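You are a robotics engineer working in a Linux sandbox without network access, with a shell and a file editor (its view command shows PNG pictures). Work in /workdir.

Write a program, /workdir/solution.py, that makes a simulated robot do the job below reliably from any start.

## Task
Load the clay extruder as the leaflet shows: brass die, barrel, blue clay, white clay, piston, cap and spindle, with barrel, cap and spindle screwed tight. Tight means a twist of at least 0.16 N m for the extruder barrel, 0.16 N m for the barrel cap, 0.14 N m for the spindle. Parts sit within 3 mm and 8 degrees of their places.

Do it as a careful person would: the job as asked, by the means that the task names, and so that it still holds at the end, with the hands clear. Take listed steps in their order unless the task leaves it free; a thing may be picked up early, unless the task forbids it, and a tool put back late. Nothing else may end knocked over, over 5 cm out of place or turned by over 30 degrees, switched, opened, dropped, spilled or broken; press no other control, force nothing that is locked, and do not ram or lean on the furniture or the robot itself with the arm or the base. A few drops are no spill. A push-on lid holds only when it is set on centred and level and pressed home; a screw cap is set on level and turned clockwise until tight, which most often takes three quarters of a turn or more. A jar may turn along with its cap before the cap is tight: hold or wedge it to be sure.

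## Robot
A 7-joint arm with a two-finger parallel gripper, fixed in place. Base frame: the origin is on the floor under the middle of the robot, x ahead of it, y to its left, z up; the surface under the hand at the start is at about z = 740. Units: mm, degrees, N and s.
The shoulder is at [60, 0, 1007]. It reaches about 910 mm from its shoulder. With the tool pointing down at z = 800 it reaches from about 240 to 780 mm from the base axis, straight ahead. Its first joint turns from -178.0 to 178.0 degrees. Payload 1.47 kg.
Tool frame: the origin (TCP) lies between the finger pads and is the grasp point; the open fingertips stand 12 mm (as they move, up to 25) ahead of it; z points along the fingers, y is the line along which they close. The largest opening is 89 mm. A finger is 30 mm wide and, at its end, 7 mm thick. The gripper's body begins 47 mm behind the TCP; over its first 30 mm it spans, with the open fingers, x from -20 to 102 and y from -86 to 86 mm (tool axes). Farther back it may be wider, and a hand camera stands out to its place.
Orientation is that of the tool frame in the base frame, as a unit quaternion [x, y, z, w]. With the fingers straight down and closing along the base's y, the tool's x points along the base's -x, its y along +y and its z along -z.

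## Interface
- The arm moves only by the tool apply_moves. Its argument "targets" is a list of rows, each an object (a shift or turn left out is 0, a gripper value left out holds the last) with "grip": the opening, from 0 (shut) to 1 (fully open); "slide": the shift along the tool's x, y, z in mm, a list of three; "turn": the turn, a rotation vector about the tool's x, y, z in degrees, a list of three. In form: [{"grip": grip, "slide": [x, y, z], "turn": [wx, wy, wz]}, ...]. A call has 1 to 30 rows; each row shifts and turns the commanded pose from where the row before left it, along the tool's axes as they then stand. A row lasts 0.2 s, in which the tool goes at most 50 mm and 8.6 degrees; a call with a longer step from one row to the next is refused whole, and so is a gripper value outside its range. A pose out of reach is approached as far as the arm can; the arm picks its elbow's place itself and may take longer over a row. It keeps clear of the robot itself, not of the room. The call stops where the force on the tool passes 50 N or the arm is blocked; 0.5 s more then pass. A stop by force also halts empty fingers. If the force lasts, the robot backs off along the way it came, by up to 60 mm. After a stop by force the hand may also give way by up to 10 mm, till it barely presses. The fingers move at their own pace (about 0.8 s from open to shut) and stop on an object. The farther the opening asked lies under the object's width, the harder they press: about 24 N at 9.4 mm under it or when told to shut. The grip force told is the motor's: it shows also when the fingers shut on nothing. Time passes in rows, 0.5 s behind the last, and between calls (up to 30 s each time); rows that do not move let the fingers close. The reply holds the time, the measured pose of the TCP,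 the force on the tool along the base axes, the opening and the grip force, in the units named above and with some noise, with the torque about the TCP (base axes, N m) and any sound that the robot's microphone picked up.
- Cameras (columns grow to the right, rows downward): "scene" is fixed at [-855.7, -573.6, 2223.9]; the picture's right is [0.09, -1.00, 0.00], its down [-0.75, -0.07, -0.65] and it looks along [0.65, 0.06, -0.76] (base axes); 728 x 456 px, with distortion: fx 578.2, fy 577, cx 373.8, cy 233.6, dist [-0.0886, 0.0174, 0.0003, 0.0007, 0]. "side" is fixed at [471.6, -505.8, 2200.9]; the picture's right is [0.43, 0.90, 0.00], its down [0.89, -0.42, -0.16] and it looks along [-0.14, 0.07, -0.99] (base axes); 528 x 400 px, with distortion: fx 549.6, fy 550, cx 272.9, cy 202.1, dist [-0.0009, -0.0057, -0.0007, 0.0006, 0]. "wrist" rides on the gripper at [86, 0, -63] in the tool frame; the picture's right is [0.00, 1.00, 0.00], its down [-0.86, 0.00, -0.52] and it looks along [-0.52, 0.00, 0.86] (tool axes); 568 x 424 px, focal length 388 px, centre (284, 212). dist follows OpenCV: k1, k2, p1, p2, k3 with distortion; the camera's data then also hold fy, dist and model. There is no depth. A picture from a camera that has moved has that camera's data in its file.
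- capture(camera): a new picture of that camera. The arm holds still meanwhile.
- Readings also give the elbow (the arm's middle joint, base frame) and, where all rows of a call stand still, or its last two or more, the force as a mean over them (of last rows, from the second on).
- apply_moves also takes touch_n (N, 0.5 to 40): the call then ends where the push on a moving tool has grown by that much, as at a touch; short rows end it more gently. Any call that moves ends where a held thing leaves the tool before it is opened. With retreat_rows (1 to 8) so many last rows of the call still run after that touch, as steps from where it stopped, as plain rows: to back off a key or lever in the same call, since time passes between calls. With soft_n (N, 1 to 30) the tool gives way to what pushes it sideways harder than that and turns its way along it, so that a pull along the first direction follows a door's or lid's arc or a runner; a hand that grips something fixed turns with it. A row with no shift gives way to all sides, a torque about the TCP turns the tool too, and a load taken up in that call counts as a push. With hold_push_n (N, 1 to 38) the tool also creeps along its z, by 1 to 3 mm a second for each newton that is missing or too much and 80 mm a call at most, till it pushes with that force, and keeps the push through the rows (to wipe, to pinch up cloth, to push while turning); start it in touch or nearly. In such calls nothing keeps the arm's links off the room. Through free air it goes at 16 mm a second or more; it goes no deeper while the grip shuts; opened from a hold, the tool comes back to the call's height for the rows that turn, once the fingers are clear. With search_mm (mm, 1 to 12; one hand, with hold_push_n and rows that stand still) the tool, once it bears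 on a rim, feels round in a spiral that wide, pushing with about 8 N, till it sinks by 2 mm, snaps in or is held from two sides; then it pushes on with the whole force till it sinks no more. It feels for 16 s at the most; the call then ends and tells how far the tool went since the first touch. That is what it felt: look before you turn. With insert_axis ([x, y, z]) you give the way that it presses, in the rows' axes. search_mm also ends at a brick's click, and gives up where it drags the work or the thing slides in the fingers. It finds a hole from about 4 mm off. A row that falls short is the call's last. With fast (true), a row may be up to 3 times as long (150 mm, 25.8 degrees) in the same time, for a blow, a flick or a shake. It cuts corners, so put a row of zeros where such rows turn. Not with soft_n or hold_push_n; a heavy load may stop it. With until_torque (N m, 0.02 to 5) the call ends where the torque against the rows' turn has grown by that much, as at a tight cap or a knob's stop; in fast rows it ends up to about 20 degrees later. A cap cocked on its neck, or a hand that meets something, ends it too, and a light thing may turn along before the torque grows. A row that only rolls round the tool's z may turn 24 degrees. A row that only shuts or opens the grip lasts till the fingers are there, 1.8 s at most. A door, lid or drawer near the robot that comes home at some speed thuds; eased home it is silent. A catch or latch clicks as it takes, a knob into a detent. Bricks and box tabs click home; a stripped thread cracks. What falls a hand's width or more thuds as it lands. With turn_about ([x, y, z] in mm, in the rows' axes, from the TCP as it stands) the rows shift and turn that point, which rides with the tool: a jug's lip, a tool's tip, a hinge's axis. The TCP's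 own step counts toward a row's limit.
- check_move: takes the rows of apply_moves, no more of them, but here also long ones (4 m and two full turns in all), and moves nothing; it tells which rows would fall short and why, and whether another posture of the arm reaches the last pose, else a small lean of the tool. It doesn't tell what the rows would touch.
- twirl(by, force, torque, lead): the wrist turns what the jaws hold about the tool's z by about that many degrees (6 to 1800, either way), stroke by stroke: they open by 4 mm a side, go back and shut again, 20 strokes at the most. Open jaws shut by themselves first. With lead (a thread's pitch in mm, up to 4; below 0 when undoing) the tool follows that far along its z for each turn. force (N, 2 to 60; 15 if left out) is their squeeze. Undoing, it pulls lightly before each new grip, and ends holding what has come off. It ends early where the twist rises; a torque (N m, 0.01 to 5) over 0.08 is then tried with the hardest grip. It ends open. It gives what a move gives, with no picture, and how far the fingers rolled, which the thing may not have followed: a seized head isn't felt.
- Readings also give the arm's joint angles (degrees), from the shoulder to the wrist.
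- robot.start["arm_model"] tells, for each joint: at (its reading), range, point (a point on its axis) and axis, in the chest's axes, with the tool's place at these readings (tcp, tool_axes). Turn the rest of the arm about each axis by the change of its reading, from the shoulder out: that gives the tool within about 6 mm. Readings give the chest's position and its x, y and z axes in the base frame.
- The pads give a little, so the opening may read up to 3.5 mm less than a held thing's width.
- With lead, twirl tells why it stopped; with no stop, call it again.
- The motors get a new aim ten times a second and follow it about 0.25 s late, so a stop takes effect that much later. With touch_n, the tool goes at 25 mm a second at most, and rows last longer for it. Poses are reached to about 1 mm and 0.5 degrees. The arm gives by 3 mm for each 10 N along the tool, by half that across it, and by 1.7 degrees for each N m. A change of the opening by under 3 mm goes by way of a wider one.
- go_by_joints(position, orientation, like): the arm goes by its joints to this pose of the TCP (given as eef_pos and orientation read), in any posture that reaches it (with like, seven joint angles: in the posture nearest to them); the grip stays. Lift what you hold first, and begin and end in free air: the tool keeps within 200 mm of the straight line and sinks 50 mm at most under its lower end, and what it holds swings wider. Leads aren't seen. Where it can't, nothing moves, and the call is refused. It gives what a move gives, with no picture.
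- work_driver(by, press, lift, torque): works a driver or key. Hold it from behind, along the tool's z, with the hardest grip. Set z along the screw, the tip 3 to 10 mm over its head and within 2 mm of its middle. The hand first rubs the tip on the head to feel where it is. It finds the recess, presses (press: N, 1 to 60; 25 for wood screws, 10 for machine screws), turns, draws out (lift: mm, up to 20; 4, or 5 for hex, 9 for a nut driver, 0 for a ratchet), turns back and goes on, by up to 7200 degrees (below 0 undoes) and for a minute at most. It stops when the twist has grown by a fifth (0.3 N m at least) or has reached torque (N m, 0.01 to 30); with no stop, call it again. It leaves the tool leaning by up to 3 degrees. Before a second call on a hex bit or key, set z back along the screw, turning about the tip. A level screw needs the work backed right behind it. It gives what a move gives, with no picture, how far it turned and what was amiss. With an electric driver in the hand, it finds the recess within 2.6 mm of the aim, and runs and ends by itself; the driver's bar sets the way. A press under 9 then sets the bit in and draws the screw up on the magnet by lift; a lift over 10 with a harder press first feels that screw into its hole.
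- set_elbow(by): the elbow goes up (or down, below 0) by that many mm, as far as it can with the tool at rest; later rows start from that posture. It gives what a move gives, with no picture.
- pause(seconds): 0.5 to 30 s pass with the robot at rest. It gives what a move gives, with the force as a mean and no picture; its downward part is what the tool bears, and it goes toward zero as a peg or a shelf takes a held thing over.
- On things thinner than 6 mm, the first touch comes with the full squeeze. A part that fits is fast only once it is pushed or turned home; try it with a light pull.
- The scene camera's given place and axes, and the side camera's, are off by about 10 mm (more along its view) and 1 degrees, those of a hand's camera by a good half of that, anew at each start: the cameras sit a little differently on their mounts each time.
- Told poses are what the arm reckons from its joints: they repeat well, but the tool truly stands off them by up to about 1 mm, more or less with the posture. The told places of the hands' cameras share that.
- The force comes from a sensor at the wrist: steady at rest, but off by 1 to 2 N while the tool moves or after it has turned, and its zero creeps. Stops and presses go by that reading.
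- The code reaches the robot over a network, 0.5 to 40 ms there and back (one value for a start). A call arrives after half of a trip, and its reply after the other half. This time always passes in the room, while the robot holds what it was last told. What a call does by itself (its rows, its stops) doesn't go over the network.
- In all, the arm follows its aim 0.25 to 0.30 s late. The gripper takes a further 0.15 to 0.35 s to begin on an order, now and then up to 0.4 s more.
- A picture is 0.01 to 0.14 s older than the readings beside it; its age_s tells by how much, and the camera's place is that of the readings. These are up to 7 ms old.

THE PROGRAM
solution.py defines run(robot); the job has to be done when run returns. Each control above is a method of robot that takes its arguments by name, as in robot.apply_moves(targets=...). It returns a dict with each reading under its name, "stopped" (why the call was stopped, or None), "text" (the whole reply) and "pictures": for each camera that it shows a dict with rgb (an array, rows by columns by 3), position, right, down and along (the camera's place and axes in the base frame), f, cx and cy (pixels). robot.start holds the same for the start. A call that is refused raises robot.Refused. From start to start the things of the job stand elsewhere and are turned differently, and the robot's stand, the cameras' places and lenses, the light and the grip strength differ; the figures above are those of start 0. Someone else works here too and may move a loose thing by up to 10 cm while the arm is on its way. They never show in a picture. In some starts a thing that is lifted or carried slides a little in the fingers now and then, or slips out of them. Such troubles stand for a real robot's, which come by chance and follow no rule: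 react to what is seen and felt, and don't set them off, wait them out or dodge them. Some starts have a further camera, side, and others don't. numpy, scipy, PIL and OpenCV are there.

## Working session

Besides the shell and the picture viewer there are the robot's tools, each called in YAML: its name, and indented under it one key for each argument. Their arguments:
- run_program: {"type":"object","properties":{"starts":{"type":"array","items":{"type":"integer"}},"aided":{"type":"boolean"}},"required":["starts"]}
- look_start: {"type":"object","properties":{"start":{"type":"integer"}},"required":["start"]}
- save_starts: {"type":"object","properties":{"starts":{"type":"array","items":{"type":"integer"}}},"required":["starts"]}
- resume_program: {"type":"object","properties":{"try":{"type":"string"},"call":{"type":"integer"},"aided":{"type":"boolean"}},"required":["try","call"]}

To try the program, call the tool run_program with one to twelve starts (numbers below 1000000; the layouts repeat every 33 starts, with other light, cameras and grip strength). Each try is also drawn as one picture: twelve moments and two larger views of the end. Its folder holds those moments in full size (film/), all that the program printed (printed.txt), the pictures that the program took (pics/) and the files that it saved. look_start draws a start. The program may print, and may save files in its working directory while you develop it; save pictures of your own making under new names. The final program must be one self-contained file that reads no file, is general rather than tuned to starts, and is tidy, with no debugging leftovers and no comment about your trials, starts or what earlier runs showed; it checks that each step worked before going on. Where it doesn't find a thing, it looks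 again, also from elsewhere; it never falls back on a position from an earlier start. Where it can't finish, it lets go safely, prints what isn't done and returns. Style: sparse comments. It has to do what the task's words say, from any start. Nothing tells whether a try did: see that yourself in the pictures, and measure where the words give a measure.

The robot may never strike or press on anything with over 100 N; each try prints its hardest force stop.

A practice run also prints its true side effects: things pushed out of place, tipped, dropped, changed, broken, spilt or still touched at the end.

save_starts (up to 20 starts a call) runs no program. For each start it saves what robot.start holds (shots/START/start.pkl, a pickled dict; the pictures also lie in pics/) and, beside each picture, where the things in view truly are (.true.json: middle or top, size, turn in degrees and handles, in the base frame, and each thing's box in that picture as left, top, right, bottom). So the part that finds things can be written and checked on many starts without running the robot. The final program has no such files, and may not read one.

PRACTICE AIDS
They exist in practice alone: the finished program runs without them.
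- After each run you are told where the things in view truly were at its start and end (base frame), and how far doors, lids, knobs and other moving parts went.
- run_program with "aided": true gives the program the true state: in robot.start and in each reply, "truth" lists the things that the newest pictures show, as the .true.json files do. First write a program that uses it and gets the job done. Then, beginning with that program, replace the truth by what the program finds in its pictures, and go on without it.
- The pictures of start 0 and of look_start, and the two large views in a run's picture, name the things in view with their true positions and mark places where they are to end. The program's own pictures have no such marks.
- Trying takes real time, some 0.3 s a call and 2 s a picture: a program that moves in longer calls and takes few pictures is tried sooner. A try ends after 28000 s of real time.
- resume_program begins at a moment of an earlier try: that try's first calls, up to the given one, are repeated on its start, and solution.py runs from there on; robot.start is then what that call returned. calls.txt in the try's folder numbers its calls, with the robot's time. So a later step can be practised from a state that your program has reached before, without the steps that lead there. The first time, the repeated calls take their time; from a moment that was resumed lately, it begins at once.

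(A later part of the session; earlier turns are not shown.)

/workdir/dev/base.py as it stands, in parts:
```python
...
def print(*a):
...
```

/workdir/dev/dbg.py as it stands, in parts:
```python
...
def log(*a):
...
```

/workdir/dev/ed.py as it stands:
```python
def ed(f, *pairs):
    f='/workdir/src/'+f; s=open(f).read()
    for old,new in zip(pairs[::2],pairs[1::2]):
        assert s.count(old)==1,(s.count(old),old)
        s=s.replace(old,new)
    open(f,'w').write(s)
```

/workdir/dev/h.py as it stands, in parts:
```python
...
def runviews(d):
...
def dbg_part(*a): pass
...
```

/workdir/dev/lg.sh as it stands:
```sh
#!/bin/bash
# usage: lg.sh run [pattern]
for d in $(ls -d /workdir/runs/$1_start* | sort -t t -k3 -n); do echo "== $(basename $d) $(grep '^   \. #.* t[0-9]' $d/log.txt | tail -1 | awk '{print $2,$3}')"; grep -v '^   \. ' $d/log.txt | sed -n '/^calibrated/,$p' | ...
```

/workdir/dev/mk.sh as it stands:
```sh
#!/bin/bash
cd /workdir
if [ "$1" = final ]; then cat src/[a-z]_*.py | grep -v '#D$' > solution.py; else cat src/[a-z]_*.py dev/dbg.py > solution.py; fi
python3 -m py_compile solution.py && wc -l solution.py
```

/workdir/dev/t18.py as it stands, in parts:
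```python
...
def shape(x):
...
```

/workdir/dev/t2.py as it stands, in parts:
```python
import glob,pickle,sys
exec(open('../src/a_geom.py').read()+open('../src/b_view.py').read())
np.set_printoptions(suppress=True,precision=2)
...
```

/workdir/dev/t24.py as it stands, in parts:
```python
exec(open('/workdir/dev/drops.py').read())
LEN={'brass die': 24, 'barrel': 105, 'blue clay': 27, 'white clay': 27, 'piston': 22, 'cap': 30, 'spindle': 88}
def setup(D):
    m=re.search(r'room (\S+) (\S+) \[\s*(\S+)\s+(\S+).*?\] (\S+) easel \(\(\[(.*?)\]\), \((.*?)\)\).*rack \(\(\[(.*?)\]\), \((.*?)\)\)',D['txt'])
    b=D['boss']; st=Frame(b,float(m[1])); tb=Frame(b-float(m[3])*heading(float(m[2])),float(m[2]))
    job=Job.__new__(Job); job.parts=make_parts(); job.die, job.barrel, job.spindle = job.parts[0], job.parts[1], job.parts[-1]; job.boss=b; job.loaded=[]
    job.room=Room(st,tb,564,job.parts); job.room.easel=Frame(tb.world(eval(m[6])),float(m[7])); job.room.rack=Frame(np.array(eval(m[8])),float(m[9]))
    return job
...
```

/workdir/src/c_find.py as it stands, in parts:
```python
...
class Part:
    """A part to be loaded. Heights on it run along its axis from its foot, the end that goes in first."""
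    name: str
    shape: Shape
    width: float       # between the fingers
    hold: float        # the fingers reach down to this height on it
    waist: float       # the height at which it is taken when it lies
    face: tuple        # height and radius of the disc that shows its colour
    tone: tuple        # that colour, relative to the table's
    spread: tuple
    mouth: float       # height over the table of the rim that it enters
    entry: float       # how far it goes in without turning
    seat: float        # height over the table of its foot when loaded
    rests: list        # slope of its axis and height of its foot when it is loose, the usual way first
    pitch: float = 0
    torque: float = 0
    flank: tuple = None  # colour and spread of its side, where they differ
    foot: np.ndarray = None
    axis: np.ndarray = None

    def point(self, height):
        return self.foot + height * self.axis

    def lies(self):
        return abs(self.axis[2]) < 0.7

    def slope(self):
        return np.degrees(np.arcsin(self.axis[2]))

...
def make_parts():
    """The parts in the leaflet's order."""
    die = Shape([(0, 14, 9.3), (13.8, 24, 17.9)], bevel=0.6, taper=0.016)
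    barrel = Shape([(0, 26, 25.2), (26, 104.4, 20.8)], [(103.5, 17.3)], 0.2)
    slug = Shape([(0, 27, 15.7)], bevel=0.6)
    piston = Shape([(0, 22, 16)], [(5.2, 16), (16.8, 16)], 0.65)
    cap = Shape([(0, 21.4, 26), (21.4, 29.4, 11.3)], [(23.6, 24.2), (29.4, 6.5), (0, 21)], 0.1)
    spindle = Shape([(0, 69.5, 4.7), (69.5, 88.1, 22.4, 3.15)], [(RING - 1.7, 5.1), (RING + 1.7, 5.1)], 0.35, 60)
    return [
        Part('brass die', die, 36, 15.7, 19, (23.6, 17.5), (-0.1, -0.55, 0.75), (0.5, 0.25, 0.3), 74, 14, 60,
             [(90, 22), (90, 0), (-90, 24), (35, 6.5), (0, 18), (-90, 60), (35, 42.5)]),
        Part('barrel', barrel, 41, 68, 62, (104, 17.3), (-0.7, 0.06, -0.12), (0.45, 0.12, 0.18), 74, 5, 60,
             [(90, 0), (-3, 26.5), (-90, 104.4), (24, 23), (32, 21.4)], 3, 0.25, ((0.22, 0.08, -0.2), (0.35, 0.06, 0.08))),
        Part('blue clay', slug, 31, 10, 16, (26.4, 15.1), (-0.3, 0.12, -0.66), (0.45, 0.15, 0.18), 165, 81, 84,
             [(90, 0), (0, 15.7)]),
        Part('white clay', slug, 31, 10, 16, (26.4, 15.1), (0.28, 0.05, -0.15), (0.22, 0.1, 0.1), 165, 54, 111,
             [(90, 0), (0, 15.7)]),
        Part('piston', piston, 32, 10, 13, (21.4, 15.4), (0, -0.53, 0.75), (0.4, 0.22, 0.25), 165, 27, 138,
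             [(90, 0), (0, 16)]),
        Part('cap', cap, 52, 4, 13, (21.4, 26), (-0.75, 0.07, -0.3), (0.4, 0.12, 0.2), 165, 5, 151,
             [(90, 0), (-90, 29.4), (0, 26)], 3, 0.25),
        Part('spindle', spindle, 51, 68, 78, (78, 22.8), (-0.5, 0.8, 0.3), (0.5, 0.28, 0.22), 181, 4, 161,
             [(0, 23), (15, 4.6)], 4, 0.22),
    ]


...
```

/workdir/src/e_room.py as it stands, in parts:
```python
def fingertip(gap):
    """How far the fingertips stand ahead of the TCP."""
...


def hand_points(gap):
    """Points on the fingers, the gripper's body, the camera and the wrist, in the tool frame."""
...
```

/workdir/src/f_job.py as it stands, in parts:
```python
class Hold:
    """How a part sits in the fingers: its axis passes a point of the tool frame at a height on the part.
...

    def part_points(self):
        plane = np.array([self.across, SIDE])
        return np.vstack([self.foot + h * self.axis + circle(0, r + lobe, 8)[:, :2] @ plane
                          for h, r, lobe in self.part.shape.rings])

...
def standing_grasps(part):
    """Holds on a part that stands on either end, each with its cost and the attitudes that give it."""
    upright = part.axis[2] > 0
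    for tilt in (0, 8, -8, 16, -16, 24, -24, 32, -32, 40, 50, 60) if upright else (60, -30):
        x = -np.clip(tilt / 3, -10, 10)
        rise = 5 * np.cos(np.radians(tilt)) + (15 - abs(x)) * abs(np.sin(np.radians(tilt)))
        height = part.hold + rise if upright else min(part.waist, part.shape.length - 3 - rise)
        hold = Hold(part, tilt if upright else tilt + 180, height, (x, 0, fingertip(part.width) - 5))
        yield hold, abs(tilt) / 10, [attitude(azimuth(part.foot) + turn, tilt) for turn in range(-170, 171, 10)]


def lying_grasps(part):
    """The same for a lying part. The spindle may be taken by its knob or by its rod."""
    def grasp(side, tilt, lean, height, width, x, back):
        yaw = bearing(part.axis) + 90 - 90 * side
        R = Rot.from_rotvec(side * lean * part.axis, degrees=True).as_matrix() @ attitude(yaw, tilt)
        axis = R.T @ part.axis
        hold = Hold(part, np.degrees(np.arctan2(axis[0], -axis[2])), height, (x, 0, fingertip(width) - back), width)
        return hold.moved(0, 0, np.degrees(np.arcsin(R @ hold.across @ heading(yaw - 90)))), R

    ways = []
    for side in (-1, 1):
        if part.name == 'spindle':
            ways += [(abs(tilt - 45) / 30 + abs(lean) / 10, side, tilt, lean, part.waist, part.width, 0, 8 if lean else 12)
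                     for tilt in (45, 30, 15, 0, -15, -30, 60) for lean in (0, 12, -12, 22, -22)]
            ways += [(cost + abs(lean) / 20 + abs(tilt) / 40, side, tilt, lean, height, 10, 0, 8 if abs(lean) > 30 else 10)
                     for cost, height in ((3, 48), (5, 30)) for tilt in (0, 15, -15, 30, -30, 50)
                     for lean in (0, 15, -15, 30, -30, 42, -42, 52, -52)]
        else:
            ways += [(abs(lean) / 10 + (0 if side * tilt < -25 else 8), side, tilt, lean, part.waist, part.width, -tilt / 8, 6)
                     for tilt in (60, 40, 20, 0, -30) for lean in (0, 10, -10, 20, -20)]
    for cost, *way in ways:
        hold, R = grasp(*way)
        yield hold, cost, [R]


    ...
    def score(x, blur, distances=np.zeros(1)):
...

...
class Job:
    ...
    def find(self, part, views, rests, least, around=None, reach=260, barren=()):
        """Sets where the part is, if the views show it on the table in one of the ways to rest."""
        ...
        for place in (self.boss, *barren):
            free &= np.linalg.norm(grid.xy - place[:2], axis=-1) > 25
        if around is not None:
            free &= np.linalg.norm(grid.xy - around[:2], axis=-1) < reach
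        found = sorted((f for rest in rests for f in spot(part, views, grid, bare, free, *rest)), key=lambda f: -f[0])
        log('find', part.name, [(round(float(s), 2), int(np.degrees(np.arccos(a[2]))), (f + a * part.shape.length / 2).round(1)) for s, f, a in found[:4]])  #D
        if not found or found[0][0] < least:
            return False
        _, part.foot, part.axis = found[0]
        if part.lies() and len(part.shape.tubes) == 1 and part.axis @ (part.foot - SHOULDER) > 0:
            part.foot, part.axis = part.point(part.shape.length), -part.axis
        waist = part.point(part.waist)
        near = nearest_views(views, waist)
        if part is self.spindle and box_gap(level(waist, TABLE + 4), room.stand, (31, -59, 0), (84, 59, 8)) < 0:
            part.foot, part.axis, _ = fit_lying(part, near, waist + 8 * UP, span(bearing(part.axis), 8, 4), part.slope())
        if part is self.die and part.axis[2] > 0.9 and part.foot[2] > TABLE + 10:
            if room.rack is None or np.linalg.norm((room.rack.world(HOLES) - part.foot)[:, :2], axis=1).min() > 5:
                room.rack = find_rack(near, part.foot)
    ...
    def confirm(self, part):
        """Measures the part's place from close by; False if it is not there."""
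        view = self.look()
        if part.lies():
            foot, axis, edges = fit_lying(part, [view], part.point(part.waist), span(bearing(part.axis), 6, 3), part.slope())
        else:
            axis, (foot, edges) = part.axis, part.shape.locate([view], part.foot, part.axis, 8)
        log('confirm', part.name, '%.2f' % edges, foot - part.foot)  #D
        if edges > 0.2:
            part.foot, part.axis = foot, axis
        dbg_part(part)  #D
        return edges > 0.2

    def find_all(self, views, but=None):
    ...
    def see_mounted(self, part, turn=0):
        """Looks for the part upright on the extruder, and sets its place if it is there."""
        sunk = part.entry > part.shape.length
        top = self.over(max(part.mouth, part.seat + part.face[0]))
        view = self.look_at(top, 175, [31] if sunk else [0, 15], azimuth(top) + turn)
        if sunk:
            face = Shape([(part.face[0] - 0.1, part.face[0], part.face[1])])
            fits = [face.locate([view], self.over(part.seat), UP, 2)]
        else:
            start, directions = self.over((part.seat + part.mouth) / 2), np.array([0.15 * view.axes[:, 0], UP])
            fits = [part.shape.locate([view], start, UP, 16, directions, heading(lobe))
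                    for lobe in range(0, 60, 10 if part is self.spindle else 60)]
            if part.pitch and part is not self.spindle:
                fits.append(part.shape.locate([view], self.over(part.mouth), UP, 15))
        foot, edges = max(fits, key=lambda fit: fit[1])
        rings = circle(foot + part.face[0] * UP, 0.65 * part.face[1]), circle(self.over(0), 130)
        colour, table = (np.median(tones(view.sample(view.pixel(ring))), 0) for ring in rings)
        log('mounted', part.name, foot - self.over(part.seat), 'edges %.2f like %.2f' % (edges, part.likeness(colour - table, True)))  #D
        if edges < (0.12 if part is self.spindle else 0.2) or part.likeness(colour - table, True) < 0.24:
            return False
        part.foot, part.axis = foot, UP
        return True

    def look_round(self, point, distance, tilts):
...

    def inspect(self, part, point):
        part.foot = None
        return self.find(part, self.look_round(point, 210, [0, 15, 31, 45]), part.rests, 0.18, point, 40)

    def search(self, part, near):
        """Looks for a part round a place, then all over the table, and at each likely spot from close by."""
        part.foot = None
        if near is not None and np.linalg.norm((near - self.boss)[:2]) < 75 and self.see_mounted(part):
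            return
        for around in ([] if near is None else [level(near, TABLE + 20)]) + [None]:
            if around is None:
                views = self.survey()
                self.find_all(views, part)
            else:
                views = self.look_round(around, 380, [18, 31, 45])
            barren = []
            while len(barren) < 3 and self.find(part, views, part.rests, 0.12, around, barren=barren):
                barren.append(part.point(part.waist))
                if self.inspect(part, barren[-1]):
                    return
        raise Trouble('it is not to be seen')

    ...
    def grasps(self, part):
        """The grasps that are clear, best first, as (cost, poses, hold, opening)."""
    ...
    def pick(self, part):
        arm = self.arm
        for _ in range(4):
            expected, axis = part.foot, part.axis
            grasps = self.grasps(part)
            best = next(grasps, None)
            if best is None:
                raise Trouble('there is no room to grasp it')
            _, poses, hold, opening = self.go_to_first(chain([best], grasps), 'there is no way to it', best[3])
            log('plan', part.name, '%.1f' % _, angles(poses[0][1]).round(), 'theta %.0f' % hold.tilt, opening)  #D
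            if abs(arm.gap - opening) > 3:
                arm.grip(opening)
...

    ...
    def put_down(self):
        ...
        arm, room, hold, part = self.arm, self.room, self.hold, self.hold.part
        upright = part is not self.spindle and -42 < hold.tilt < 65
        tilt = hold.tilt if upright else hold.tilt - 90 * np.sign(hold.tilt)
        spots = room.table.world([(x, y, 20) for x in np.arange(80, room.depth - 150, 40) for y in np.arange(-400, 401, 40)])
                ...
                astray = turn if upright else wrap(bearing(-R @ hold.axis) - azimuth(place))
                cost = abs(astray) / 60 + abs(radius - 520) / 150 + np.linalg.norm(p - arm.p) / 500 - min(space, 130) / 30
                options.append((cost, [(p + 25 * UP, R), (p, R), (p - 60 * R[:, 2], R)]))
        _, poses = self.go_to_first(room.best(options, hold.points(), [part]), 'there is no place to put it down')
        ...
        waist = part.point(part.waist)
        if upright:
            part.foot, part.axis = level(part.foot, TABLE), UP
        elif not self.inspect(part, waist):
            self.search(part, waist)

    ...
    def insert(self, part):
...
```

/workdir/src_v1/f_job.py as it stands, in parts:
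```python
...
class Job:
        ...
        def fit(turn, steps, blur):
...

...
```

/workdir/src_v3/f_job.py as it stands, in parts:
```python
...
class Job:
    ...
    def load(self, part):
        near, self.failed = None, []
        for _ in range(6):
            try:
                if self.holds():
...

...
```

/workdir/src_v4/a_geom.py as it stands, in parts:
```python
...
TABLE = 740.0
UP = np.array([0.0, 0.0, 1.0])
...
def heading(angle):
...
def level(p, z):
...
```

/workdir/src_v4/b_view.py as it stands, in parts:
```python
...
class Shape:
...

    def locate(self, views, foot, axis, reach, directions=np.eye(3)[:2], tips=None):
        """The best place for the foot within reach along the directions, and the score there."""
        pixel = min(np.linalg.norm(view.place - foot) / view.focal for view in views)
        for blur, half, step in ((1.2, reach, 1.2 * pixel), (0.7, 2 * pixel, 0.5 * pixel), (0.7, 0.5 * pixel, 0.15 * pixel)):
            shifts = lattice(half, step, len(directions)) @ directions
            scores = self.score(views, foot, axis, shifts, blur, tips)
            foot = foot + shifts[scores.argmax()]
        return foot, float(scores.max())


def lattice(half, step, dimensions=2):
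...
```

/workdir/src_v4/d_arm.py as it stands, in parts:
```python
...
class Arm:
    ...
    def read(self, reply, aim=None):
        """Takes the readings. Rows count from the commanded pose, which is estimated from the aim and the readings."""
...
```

```bash
cd /workdir; cat > dev/story.sh <<'E'
#!/bin/bash
# usage: story.sh 026_start13 FROM_PATTERN [lines] [width]
grep -E 'picture|^find|TRUE|SLIP|TROUBLE|put down|^plan|^confirm|^see_swing|^peck|^mounted|STOP' /workdir/runs/$1/log.txt | sed -n "/$2/,\$p" | sed -E 's/   \. #[0-9]+ picture /p/; s/^   \. (#[0-9]+) .*STOP (.{0,40}).*/\1 STOP \2/; s/ +/ /g; s/(\[|\() /\1/g; s/\.[0-9]?([],) ])/\1/g' | tr '\n' '~' | sed -E 's/(p[0-9]+)~/\1 /g; s/(p[0-9]+ )(p[0-9]+ )+(p[0-9]+ )/\1..\3/g' | tr '~' '\n' | head -${3:-30} | cut -c1-${4:-130}
E
chmod +x dev/story.sh; dev/lg.sh 026 'SLIP|TROUBLE' 80 | uniq -c; dev/story.sh 026_start18 'SLIP barrel' 44
```

```text
      1 == 026_start13 #1222 t2230
      1 SLIP brass die at [ 575.2 -374.9  904.5] row 1 of 11
      1 TROUBLE brass die the held thing left the tool
      1 SLIP barrel at [ 275.3 -417.8  959.1] row 5 of 11
      1 TROUBLE barrel the held thing left the tool
      1 SLIP blue clay at [ 355.3 -381.8  979.4] row 4 of 9
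      1 TROUBLE blue clay the held thing left the tool
      1 SLIP white clay at [  81.3 -538.9  935.1] row 2 of 10
      1 TROUBLE white clay the held thing left the tool
      1 SLIP piston at [ 417.3 -309.9  939.5] row 2 of 9
      1 TROUBLE piston the held thing left the tool
      1 SLIP cap at [ 221.2 -493.5  931.4] row 3 of 15
      1 TROUBLE cap the held thing left the tool
      1 SLIP spindle at [ 422.6 -542.8  906.2] row 2 of 30
      1 TROUBLE spindle the held thing left the tool
      6 TROUBLE spindle it is not to be seen
      1 == 026_start15 #622 t1143
      1 SLIP brass die at [436.5 542.1 906.3] row 2 of 15
      1 TROUBLE brass die the held thing left the tool
      1 TROUBLE brass die it is not in the fingers
      1 SLIP barrel at [636.9 327.2 957.3] row 4 of 14
      1 TROUBLE barrel the held thing left the tool
      1 SLIP blue clay at [571.8  19.4 939.6] row 2 of 10
      1 TROUBLE blue clay the held thing left the tool
      1 SLIP white clay at [603.3 181.6 979. ] row 5 of 10
      1 TROUBLE white clay the held thing left the tool
      1 SLIP piston at [403.5 341.9 894. ] row 1 of 6
      1 TROUBLE piston the held thing left the tool
      1 SLIP cap at [539.1 198.2 927.7] row 2 of 13
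      1 TROUBLE cap the held thing left the tool
      1 SLIP spindle at [239.1 497.1 876.9] row 1 of 36
      1 TROUBLE spindle the held thing left the tool
      1 == 026_start16 #484 t957
      1 SLIP brass die at [377.5 516.4 904.7] row 2 of 15
      1 TROUBLE brass die the held thing left the tool
      6 TROUBLE brass die it is not to be seen
      1 == 026_start18 #918 t1912
      1 SLIP brass die at [311.5 408.9 904.7] row 4 of 15
      1 TROUBLE brass die the held thing left the tool
      1 TROUBLE brass die stopped in row 7: the held thing left the tool; the commanded 
      1 SLIP barrel at [562.2 194.4 926.2] row 1 of 6
      1 TROUBLE barrel the held thing left the tool
      1 TROUBLE barrel stopped in row 3: the held thing left the tool; the commanded pos
      1 TROUBLE barrel it cannot be held so that it goes in
      1 TROUBLE barrel stopped in row 7: the held thing left the tool; the commanded pos
      3 TROUBLE barrel it cannot be held so that it goes in
SLIP barrel at [562 194 926] row 1 of 6
TROUBLE barrel the held thing left the tool
p53 ..p55 find barrel [(0.28, 93, ([649, 221, 763])), (0, 58, ([753, 193, 789])), (0, 93, ([646, 220, 763])), (0.16, 66, ([653, 22
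 TRUE barrel [648, 221, 764] tilt 93 yaw -69 err [1 0 -0] -178.4
p56 ..p58 find barrel [(0.31, 93, ([649, 220, 763])), (0.05, 0, ([693, 234, 792])), (0.03, 66, ([642 , 233, 784])), (0.03, 66, ([6
 TRUE barrel [648, 221, 764] tilt 93 yaw -69 err [1 -0 -0] -178.4
plan barrel 20 [-156 0 20] theta -93 57
p59 confirm barrel 0.35 [-0 -0 0 ]
 TRUE barrel [648, 221, 764] tilt 93 yaw -69 err [1 -0 -0] -178.4
#301 STOP stopped in row 3: the held thing left th
TROUBLE barrel stopped in row 3: the held thing left the tool; the commanded pose is now the measured one
p60 ..p62 find barrel [(0.28, 93, ([654, 217, 763])), (0.15, 180, ([420, 79, 792])), (0.13, 66, ([656, 223, 784])), (0.13, 66, ([6
 TRUE barrel [653, 217, 763] tilt 93 yaw -70 err [1 1 0] -176.6
p63 ..p65 find barrel [(0.24, 93, ([654, 217, 763])), (0.08, 66, ([665, 217, 784])), (0.08, 66, ([665, 217, 784])), (0.05, 58, ([6
 TRUE barrel [653, 217, 763] tilt 93 yaw -70 err [1 0 0] -176.6
plan barrel 23 [-156 -30 20] theta -123 49
p66 confirm barrel 0.32 [-2 0 0]
 TRUE barrel [653, 217, 763] tilt 93 yaw -70 err [-0 0 0] -176.6
#349 STOP stopped in row 15: the force on the tool
put down barrel [565 147 766] [-1 -0 -0 ]
p67 ..p69 find barrel [(0.29, 93, ([513, 130, 763])), (0.16, 93, ([526, 134, 763])), (0.12, 93, ([512, 136, 763])), (0.06, 180, ([
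 TRUE barrel [514, 131, 764] tilt 93 yaw 97 err [-0 -0 -0] -171.0
plan barrel 10 [17 40 20] theta -53 57
p70 confirm barrel 0.38 [0 0 0]
 TRUE barrel [514, 131, 764] tilt 93 yaw 97 err [-0 -0 -0] -171.0
#374 STOP stopped in row 16: the force on the tool
put down barrel [520 190 765] [-0 -1 -0 ]
p71 ..p73 find barrel [(0.28, 93, ([506, 138, 763])), (0.09, 66, ([508, 131, 784])), (0.09, 58, ([509, 131, 789])), (0.07, 66, ([5
 TRUE barrel [506, 139, 764] tilt 93 yaw 12 err [0 -0 -0] -24.7
plan barrel 5 [77 40 0] theta -53 57
p74 confirm barrel 0.28 [0 -0 0 ]
 TRUE barrel [506, 139, 764] tilt 93 yaw 12 err [0 -0 -0] -24.7
#399 STOP stopped in row 15: the force on the tool
put down barrel [520 191 765] [-0 -1 -0 ]
p75 ..p77 find barrel [(0.27, 93, ([506, 139 , 763])), (0, 66, ([504, 132, 784])), (0.09, 58, ([509, 132, 789])), (0.07, 66, ([509
 TRUE barrel [506, 140, 764] tilt 93 yaw 0 err [0 -1 -0] -12.7
plan barrel 5 [77 40 0] theta -53 57
p78 confirm barrel 0.28 [0 0 0]
 TRUE barrel [506, 140, 764] tilt 93 yaw 0 err [0 -1 -0] -12.7
#425 STOP stopped in row 15: the force on the tool
put down barrel [520 190 765] [-0 -1 0 ]
p79 ..p81 find barrel [(0.24, 93, ([508 , 138, 763])), (0, 66, ([510, 131, 784])), (0.08, 66, ([509, 147, 784])), (0.05, 66, ([485
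 TRUE barrel [508, 140, 763] tilt 93 yaw -2 err [-0 -1 0] -10.7
TROUBLE barrel it cannot be held so that it goes in
```

```bash
cd /workdir && grep -B9 'TROUBLE barrel stopped in row 3\|TROUBLE brass die stopped in row 7\|TROUBLE barrel stopped in row 7' runs/026_start18/log.txt | sed -E 's/ j \[.*\]//; s/ +/ /g' | cut -c1-150; grep -B9 'TROUBLE brass die it is not in' runs/026_start15/log.txt | sed -E 's/ j \[.*\]//; s/ +/ /g' | cut -c1-150
```

```text
plan brass die 6.1 [84. 60. 0.] theta -30 52
 . #171 picture 39
confirm brass die 0.41 [ 0.1 -0.3 0. ]
 TRUE brass die [451.0, 536.0, 758.0] tilt 90 yaw 173.0 err [ 0.3 -0. 0. ] -178.4
 . #172 t277 [449.4 516.7 774.1] [84.3 59.8 -0.1] F [0.2 0.1 0. ] gap 51.4 
 . #173 t279 [449.5 516.8 774.4] [84.4 59.8 0.4] F [ 0. -0.2 2.5] gap 35.1 
 HOLD brass die [452.0, 537.0, 758.0] tilt 90 mine 89.8 err(tool) [-0.6 -0.6 -0.9] off axis [-25.4 265. ]
 . #175 t280 [449.2 516.3 803.7] [84.3 59.7 0.4] F [ 0. 0. -1.] gap 35.1 
 . #176 t283 [ 407.7 459.9 1033.1] [84.2 60.6 -0.3] F [ 0.8 -0.1 6.4] gap 0.0 STOP stopped in row 7: the held thing left the tool; the commanded pose 
TROUBLE brass die stopped in row 7: the held thing left the tool; the commanded pose is now the measured one
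--
 . #296 t497 [646.2 252.3 845.9] [-156.2 0.2 19.9] F [-0.8 2.2 -5.2] gap 57.0 {'out of reach, approached as far as the arm can': 'row 1'} OUTOFREACH
plan barrel 20.7 [-156. 0. 20.] theta -93 57
 . #297 picture 59
confirm barrel 0.35 [-0.5 -0.5 0. ]
 TRUE barrel [648.0, 221.0, 764.0] tilt 93 yaw -69.0 err [ 1.1 -0.8 -0.2] -178.4
 . #298 t501 [655.3 229.1 780.2] [-156.2 0. 19.8] F [0.4 0. 0.3] gap 57.0 
 . #299 t502 [655.4 229.6 780.9] [-156.2 0.1 19.9] F [0.1 0. 0.1] gap 40.3 
 HOLD barrel [649.0, 220.0, 763.0] tilt 93 mine 92.9 err(tool) [-0.2 -0.3 -0.7] off axis [171.6 -52. ]
 . #301 t505 [655.7 229.7 810.9] [-156.2 0. 19.8] F [ 0. -0.2 -0.2] gap 0.0 STOP stopped in row 3: the held thing left the tool; the commanded pose is
TROUBLE barrel stopped in row 3: the held thing left the tool; the commanded pose is now the measured one
--
plan barrel 5.6 [77. 40. 0.] theta -53 57
 . #510 picture 92
confirm barrel 0.30 [-0.5 -0.3 0. ]
 TRUE barrel [508.0, 140.0, 763.0] tilt 93 yaw -3.0 err [ 0.4 -1.5 0.8] -10.4
 . #511 t983 [504.4 122.2 779.9] [76.7 40.2 0.1] F [-0.2 0.1 0.2] gap 57.0 
 . #512 t984 [504.3 122.2 779.8] [76.7 40.2 0.1] F [0.1 0.1 0.1] gap 40.0 
 HOLD barrel [509.0, 140.0, 763.0] tilt 93 mine 93.2 err(tool) [-0.7 -0.5 -1.6] off axis [ 31.6 -132. ]
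 . #514 t985 [504.4 122.6 809.4] [76.8 40. 0.2] F [-0.2 0.2 -1.8] gap 40.0 
 . #515 t988 [502.2 123.8 845.6] [76.5 36.8 0.2] F [-0.6 0.8 -4. ] gap 0.0 STOP stopped in row 7: the held thing left the tool; the commanded pose is 
TROUBLE barrel stopped in row 7: the held thing left the tool; the commanded pose is now the measured one
 . #121 t185 [431. 556.9 878. ] [130.9 0.3 0.1] F [-0.1 -0.2 -0.3] gap 52.1 
 . #122 t187 [438.7 556. 877.2] [84.2 0.1 0.1] F [-0.2 -0.1 0.1] gap 51.5 
 . #123 t188 [446.2 554.7 849.4] [45.2 0.1 -0. ] F [ 0.2 0.2 -0.1] gap 51.5 
plan brass die 2.3 [45. -0. 0.] theta 0 52
 . #124 picture 32
confirm brass die 0.35 [-0.3 -0.7 0. ]
 TRUE brass die [445.0, 555.0, 752.0] tilt 0 yaw -4.0 err [ 1.1 -0.9 0. ] 
 . #125 t192 [446.2 553.7 780.5] [45.2 0.1 -0. ] F [ 0.4 0.4 -0.1] gap 51.5 
 . #126 t194 [446.2 553.6 780.6] [45.2 0.1 -0. ] F [0.2 0.1 0. ] gap 0.0 
TROUBLE brass die it is not in the fingers
```

```bash
cd /workdir && dev/story.sh 026_start15 'TROUBLE brass die it is not in' 4; dev/story.sh 026_start18 'SLIP brass' 24; dev/story.sh 026_start16 'SLIP brass' 8;  dev/story.sh 026_start13 'SLIP spindle' 8
```

```text
TROUBLE brass die it is not in the fingers
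p33 ..p35 find brass die [(0.47, 0, ([390, 550, 752 ])), (0.37, 55, ([385 , 546, 753])), (0.28, 55, ([408, 370, 789])), (0.24, 0, 
 TRUE brass die [390, 551, 752] tilt 0 yaw -3 err [0 -0 0 ] 
p36 ..p38 find brass die [(0.36, 0, ([390, 551 , 752 ])), (0.15, 55, ([400, 550, 753])), (0.14, 90, ([385, 551, 758 ])), (0.12, 18
SLIP brass die at [311 408 904] row 4 of 15
TROUBLE brass die the held thing left the tool
p25 ..p27 find brass die [(0.46, 180, ([342, 456, 752 ])), (0.34, 0, ([342, 456, 752 ])), (0.27, 55, ([343, 460, 753])), (0.08, 90
 TRUE brass die [342, 457, 752] tilt 180 yaw -36 err [0 -0 0 ] 
p28 ..p30 find brass die [(0.37, 180, ([342, 456, 752 ])), (0.12, 0, ([343, 459 , 752 ])), (0.09, 55, ([341, 464 , 753])), (0.09, 
 TRUE brass die [342, 457, 752] tilt 180 yaw -36 err [0 -0 0 ] 
plan brass die 9 [-2 -30 0] theta 150 52
p31 confirm brass die 0.42 [0 -0 0 ]
 TRUE brass die [342, 457, 752] tilt 180 yaw -36 err [0 -0 0 ] 
#117 STOP stopped in row 16: the force on the tool
put down brass die [435 529 764] [1 -0 -0 ]
p32 ..p34 find brass die [(0.32, 90, ([448, 526, 758 ])), (0.17, 55, ([459, 527, 753])), (0.05, 180, ([448, 535, 752 ])), (0.02, 5
 TRUE brass die [448, 527, 758] tilt 90 yaw -96 err [0 -0 0 ] -179.4
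plan brass die 13 [-5 -0 0] theta 90 52
p35 confirm brass die 0.37 [0 -0 0 ]
 TRUE brass die [448, 527, 758] tilt 90 yaw -96 err [1 -0 0 ] 179.9
#147 STOP stopped in row 16: the force on the tool
put down brass die [452 546 758] [-0 -1 -0 ]
p36 ..p38 find brass die [(0.31, 90, ([451, 536, 758 ])), (0.12, 55, ([449, 531, 753])), (0.03, 180, ([450, 540, 752 ])), (0.02, 5
 TRUE brass die [451, 536, 758] tilt 90 yaw 173 err [0 0 0 ] -179.0
plan brass die 6 [84 60 0] theta -30 52
p39 confirm brass die 0.41 [0 -0 0 ]
 TRUE brass die [451, 536, 758] tilt 90 yaw 173 err [0 -0 0 ] -178.4
#176 STOP stopped in row 7: the held thing left th
SLIP brass die at [377 516 904] row 2 of 15
TROUBLE brass die the held thing left the tool
p24 ..p26 find brass die [(0.26, 55, ([335 , 544, 789])), (0.12, 55, ([320 , 539, 753])), (0.11, 90, ([340 , 531, 758 ])), (0.08, 
 TRUE brass die [337, 540, 794] tilt 157 yaw 137 err [-2 4 -4] 
p27 ..p29 find brass die [(0.15, 55, ([339, 544, 789])), (0.08, 90, ([320, 528, 758 ])), (0.05, 55, ([319, 552, 753])), (0.05, 90,
find brass die [(0.08, 90, ([364, 509, 758 ])), (0.06, 90, ([437, 476, 758 ])), (0.05, 55, ([442, 474, 753])), (0.05, 55, ([389, 5
p30 ..p40 find blue clay [(0.54, 0, ([583, 261, 753])), (0.11, 0, ([428, 229, 753])), (0, 0, ([599, 103, 753])), (0.03, 0, ([824, 
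 TRUE blue clay [583, 263, 753] tilt 0 yaw -10 err [0 -1 0] 
SLIP spindle at [422 -542 906] row 2 of 30
TROUBLE spindle the held thing left the tool
p113 ..p115 find spindle [(0.15, 90, ([352, -534, 763 ])), (0.15, 75, ([551, -582, 756 ])), (0.14, 75, ([349, -537, 756 ])), (0.14
 TRUE spindle [549, -569, 784] tilt 180 yaw -42 err [-194 33 -13 ] 176.0
p116 ..p118 find spindle [(0.14, 75, ([360, -510, 756 ])), (0.14, 75, ([350, -539 , 756 ])), (0, 90, ([350, -548, 763 ])), (0.09, 
find spindle [(0.16, 75, ([355, -515, 756 ])), (0.15, 75, ([551, -582, 756 ])), (0.14, 90, ([554, -579, 763 ])), (0.12, 75, ([319,
 TRUE spindle [549, -569, 784] tilt 180 yaw -42 err [-199 50 -20 ] 88.0
p119 ..p121 find spindle [(0.15, 75, ([352, -539, 756 ])), (0.11, 90, ([348, -544, 763 ])), (0.11, 75, ([354, -581 , 756 ])), (0.0
```

```bash
cd /workdir && python3 - <<'E'
import sys; sys.path.insert(0,'/workdir/dev')
from ed import ed
ed('b_view.py',
'''    def locate(self, views, foot, axis, reach, directions=np.eye(3)[:2], tips=None):
        """The best place for the foot within reach along the directions, and the score there."""
        pixel = min(np.linalg.norm(view.place - foot) / view.focal for view in views)
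        for blur, half, step in ((1.2, reach, 1.2 * pixel), (0.7, 2 * pixel, 0.5 * pixel), (0.7, 0.5 * pixel, 0.15 * pixel)):
            shifts = lattice(half, step, len(directions)) @ directions
            scores = self.score(views, foot, axis, shifts, blur, tips)
            foot = foot + shifts[scores.argmax()]
        return foot, float(scores.max())
''','''    def locate(self, views, start, axis, reach, directions=np.eye(3)[:2]):
        """For a plumb axis, the best place for the foot within reach along the directions, and the score there."""
        pixel = min(np.linalg.norm(view.place - start) / view.focal for view in views)
        fits = []
        for turn in range(0, 60, 10) if self.tubes[-1][3] else [0]:
            foot = start
            for blur, half, step in ((1.2, reach, 1.2), (0.7, 2 * pixel, 0.5), (0.7, 0.5 * pixel, 0.15)):
                shifts = lattice(half, step * pixel, len(directions)) @ directions
                scores = self.score(views, foot, axis, shifts, blur, heading(turn))
                foot = foot + shifts[scores.argmax()]
            fits.append((foot, float(scores.max())))
        return max(fits, key=lambda fit: fit[1])
''')
ed('c_find.py',"[(0, 23), (15, 4.6)], 4, 0.22)","[(0, 23), (15, 4.6), (-90, 88.1)], 4, 0.22)",
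"""    axis: np.ndarray = None
""","""    axis: np.ndarray = None
    clarity: float = 1   # how well the pictures fitted that pose
""")
ed('f_job.py',
"""    def part_points(self):""","""    def fit_to_stand(self):
        clearance = ((hand_points(self.width + 16) - self.foot) @ self.axis).min()
        return self.part.name != 'spindle' and abs(self.tilt) < 70 and clearance > 1

    def part_points(self):""",
"""        hold = Hold(part, tilt if upright else tilt + 180, height, (x, 0, fingertip(part.width) - 5))
""","""        height, width = (48, 10) if part.name == 'spindle' else (height, part.width)
        hold = Hold(part, tilt if upright else tilt + 180, height, (x, 0, fingertip(width) - 5), width)
""",
"""            ways += [(abs(lean) / 10 + (0 if side * tilt < -25 else 8), side, tilt, lean, part.waist, part.width, -tilt / 8, 6)
""","""            ways += [(abs(lean) / 10, side, tilt, lean, part.waist, part.width, -tilt / 8, 6 if lean else 9)
""",
"""        yield hold, cost, [R]
""","""        yield hold, cost + (0 if hold.fit_to_stand() else 8), [R]
""",
"""        _, part.foot, part.axis = found[0]
""","""        part.clarity, part.foot, part.axis = found[0]
""",
"""        if edges > 0.2:
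            part.foot, part.axis = foot, axis
        dbg_part(part)  #D
        return edges > 0.2
""","""        there = edges > min(0.2, part.clarity)
        if there:
            part.foot, part.axis = foot, axis
        dbg_part(part)  #D
        return there
""",
"""            fits = [part.shape.locate([view], start, UP, 16, directions, heading(lobe))
                    for lobe in range(0, 60, 10 if part is self.spindle else 60)]
""","""            fits = [part.shape.locate([view], start, UP, 16, directions)]
""",
"""    def inspect(self, part, point):
        part.foot = None
        return self.find(part, self.look_round(point, 210, [0, 15, 31, 45]), part.rests, 0.18, point, 40)
""","""    def inspect(self, part):
        \"\"\"Finds the part anew from close by. The surer it was to be there, the poorer a fit will do.\"\"\"
        point, part.foot = part.point(part.waist), None
        least = 0.13 if part.clarity > 0.23 else 0.18
        return self.find(part, self.look_round(point, 210, [0, 15, 31, 45]), part.rests, least, point, 40)
""",
"if self.inspect(part, barren[-1]):","if self.inspect(part):",
"""        upright = part is not self.spindle and -42 < hold.tilt < 65
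""","""        upright = hold.fit_to_stand()
""",
"""                cost = abs(astray) / 60 + abs(radius - 520) / 150 + np.linalg.norm(p - arm.p) / 500 - min(space, 130) / 30
""","""                again = not upright and np.linalg.norm((place - part.point(part.waist))[:2]) < 70
                cost = abs(astray) / 60 + abs(radius - 550) / 150 + np.linalg.norm(p - arm.p) / 500 - min(space, 130) / 30
                cost += 2 * again
""",
"""        if upright:
            part.foot, part.axis = level(part.foot, TABLE), UP
        elif not self.inspect(part, waist):
""","""        if not self.inspect(part):
""",
"""        for _ in range(4):
            self.pick(part)""","""        for _ in range(6):
            self.pick(part)""")
E
cat > dev/t27.py <<'E'
exec(open('/workdir/dev/t24.py').read())
for run,pics,name,near in (('026_start13',[113,114,115],'spindle',[422,-542,760]),('026_start16',[27,28,29],'brass die',[335,544,789])):
    P,boss=runviews(run); job=setup(dict(txt=open('/workdir/runs/%s/log.txt'%run).read(),boss=boss)); part=[p for p in job.parts if p.name==name][0]
    t0=time.time(); job.find(part,[P[n]['view'] for n in pics],part.rests,0.12,np.array(near,float),260 if name=='spindle' else 40); print(time.time()-t0)
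    print([(round(c,1),round(h.tilt),h.width,h.fit_to_stand()) for c,_,h,_ in islice(job.grasps(part),5)])
E
python3 dev/t27.py; python3 - <<'E'
exec(open('/workdir/dev/h.py').read())
for p in make_parts()[:6]:
    p.foot=np.array([500,0,760.]); s=[r for r in p.rests if abs(r[0])<10][0][0]; p.axis=np.array([np.cos(np.radians(s)),0,np.sin(np.radians(s))])
    print(p.name,sorted({round(h.tilt) for h,c,R in lying_grasps(p) if h.fit_to_stand()}),end=' ')
    p.axis=UP; print([round(h.tilt) for h,c,R in standing_grasps(p) if not h.fit_to_stand()])
E
```

```text
find spindle [(0.37, 180, array([ 547.5, -568.2,  784.1])), (0.15, 75, array([ 551.7, -582.7,  756. ])), (0.14, 75, array([ 349.7, -537.4,  756. ])), (0.14, 90, array([ 554.1, -579.8,  763. ]))]
8.741394519805908
brass die [-30] []
barrel [-53, -33, 63] []
blue clay [] []
white clay [] []
piston [] []
cap [] []Traceback (most recent call last):
  File "/workdir/dev/t27.py", line 5, in <module>
    print([(round(c,1),round(h.tilt),h.width,h.fit_to_stand()) for c,_,h,_ in islice(job.grasps(part),5)])
                                                                                     ~~~~~~~~~~^^^^^^
  File "/workdir/src/f_job.py", line 382, in grasps
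    total += sum(5 for failed in self.failed if np.trace(failed.T @ R) > 2.75)
                                 ^^^^^^^^^^^
AttributeError: 'Job' object has no attribute 'failed'
```

```bash
cd /workdir && python3 - <<'E'
import sys; sys.path.insert(0,'/workdir/dev')
from ed import ed
ed('f_job.py',"side, tilt, lean, part.waist, part.width, -tilt / 8, 6 if lean else 9)","side, tilt, lean, max(part.waist, 18), part.width, -tilt / 8, 6)",
"abs(self.tilt) < 70 and clearance > 1","abs(self.tilt) < 70 and clearance > -1")
ed('c_find.py',"slug, 31, 10, 16, (26.4, 15.1), (-0.3","slug, 31, 10, 14, (26.4, 15.1), (-0.3","slug, 31, 10, 16, (26.4, 15.1), (0.28","slug, 31, 10, 14, (26.4, 15.1), (0.28",
"piston, 32, 10, 13,","piston, 32, 10, 11,","# the height at which it is taken when it lies","# the height by which it is found and taken when it lies")
E
sed -i 's/job.loaded=\[\]$/job.loaded=[]; job.failed=[]/' dev/t24.py; python3 dev/t27.py; python3 - <<'E'
exec(open('/workdir/dev/h.py').read())
for p in make_parts()[:6]:
    p.foot=np.array([500,0,760.]); s=[r for r in p.rests if abs(r[0])<10][0][0]; p.axis=np.array([np.cos(np.radians(s)),0,np.sin(np.radians(s))])
    print(p.name,sorted({round(h.tilt) for h,c,R in lying_grasps(p) if h.fit_to_stand()}),end=' ')
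    p.axis=UP; print([round(h.tilt) for h,c,R in standing_grasps(p) if not h.fit_to_stand()],end=' ')
    p.axis=-UP; print([(round(h.tilt),round(h.height,1)) for h,c,R in standing_grasps(p)])
E
```

```text
find spindle [(0.37, 180, array([ 547.5, -568.2,  784.1])), (0.15, 75, array([ 551.7, -582.7,  756. ])), (0.14, 75, array([ 349.7, -537.4,  756. ])), (0.14, 90, array([ 554.1, -579.8,  763. ]))]
9.492079257965088
[(np.float64(8.7), 150, 10, False), (np.float64(8.8), 150, 10, False), (np.float64(8.9), 150, 10, False), (np.float64(9.0), 150, 10, False), (np.float64(9.0), 150, 10, False)]
find brass die [(0.15, 55, array([339.8, 545. , 789.4])), (0.08, 90, array([320.2, 528.6, 758. ])), (0.04, 90, array([300.8, 559.3, 758. ])), (0.04, 55, array([319.7, 552.7, 753.4]))]
2.635528087615967
[(np.float64(7.1), -35, 36, np.True_), (np.float64(7.7), 5, 36, np.True_), (np.float64(8.3), -35, 36, np.True_), (np.float64(8.3), 5, 36, np.True_), (np.float64(8.4), -35, 36, np.True_)]
brass die [-30, 60] [] [(-120, np.float64(14.2)), (150, np.float64(14.2))]
barrel [-53, -33, 63] [] [(-120, 62), (150, 62)]
blue clay [-30, 60] [] [(-120, 14), (150, 14)]
white clay [-30, 60] [] [(-120, 14), (150, 14)]
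piston [-30, 60] [] [(-120, 11), (150, 11)]
cap [-30, 60] [] [(-120, 13), (150, 13)]
```

```bash
cd /workdir && dev/mk.sh
```

```text
1516 solution.py
```

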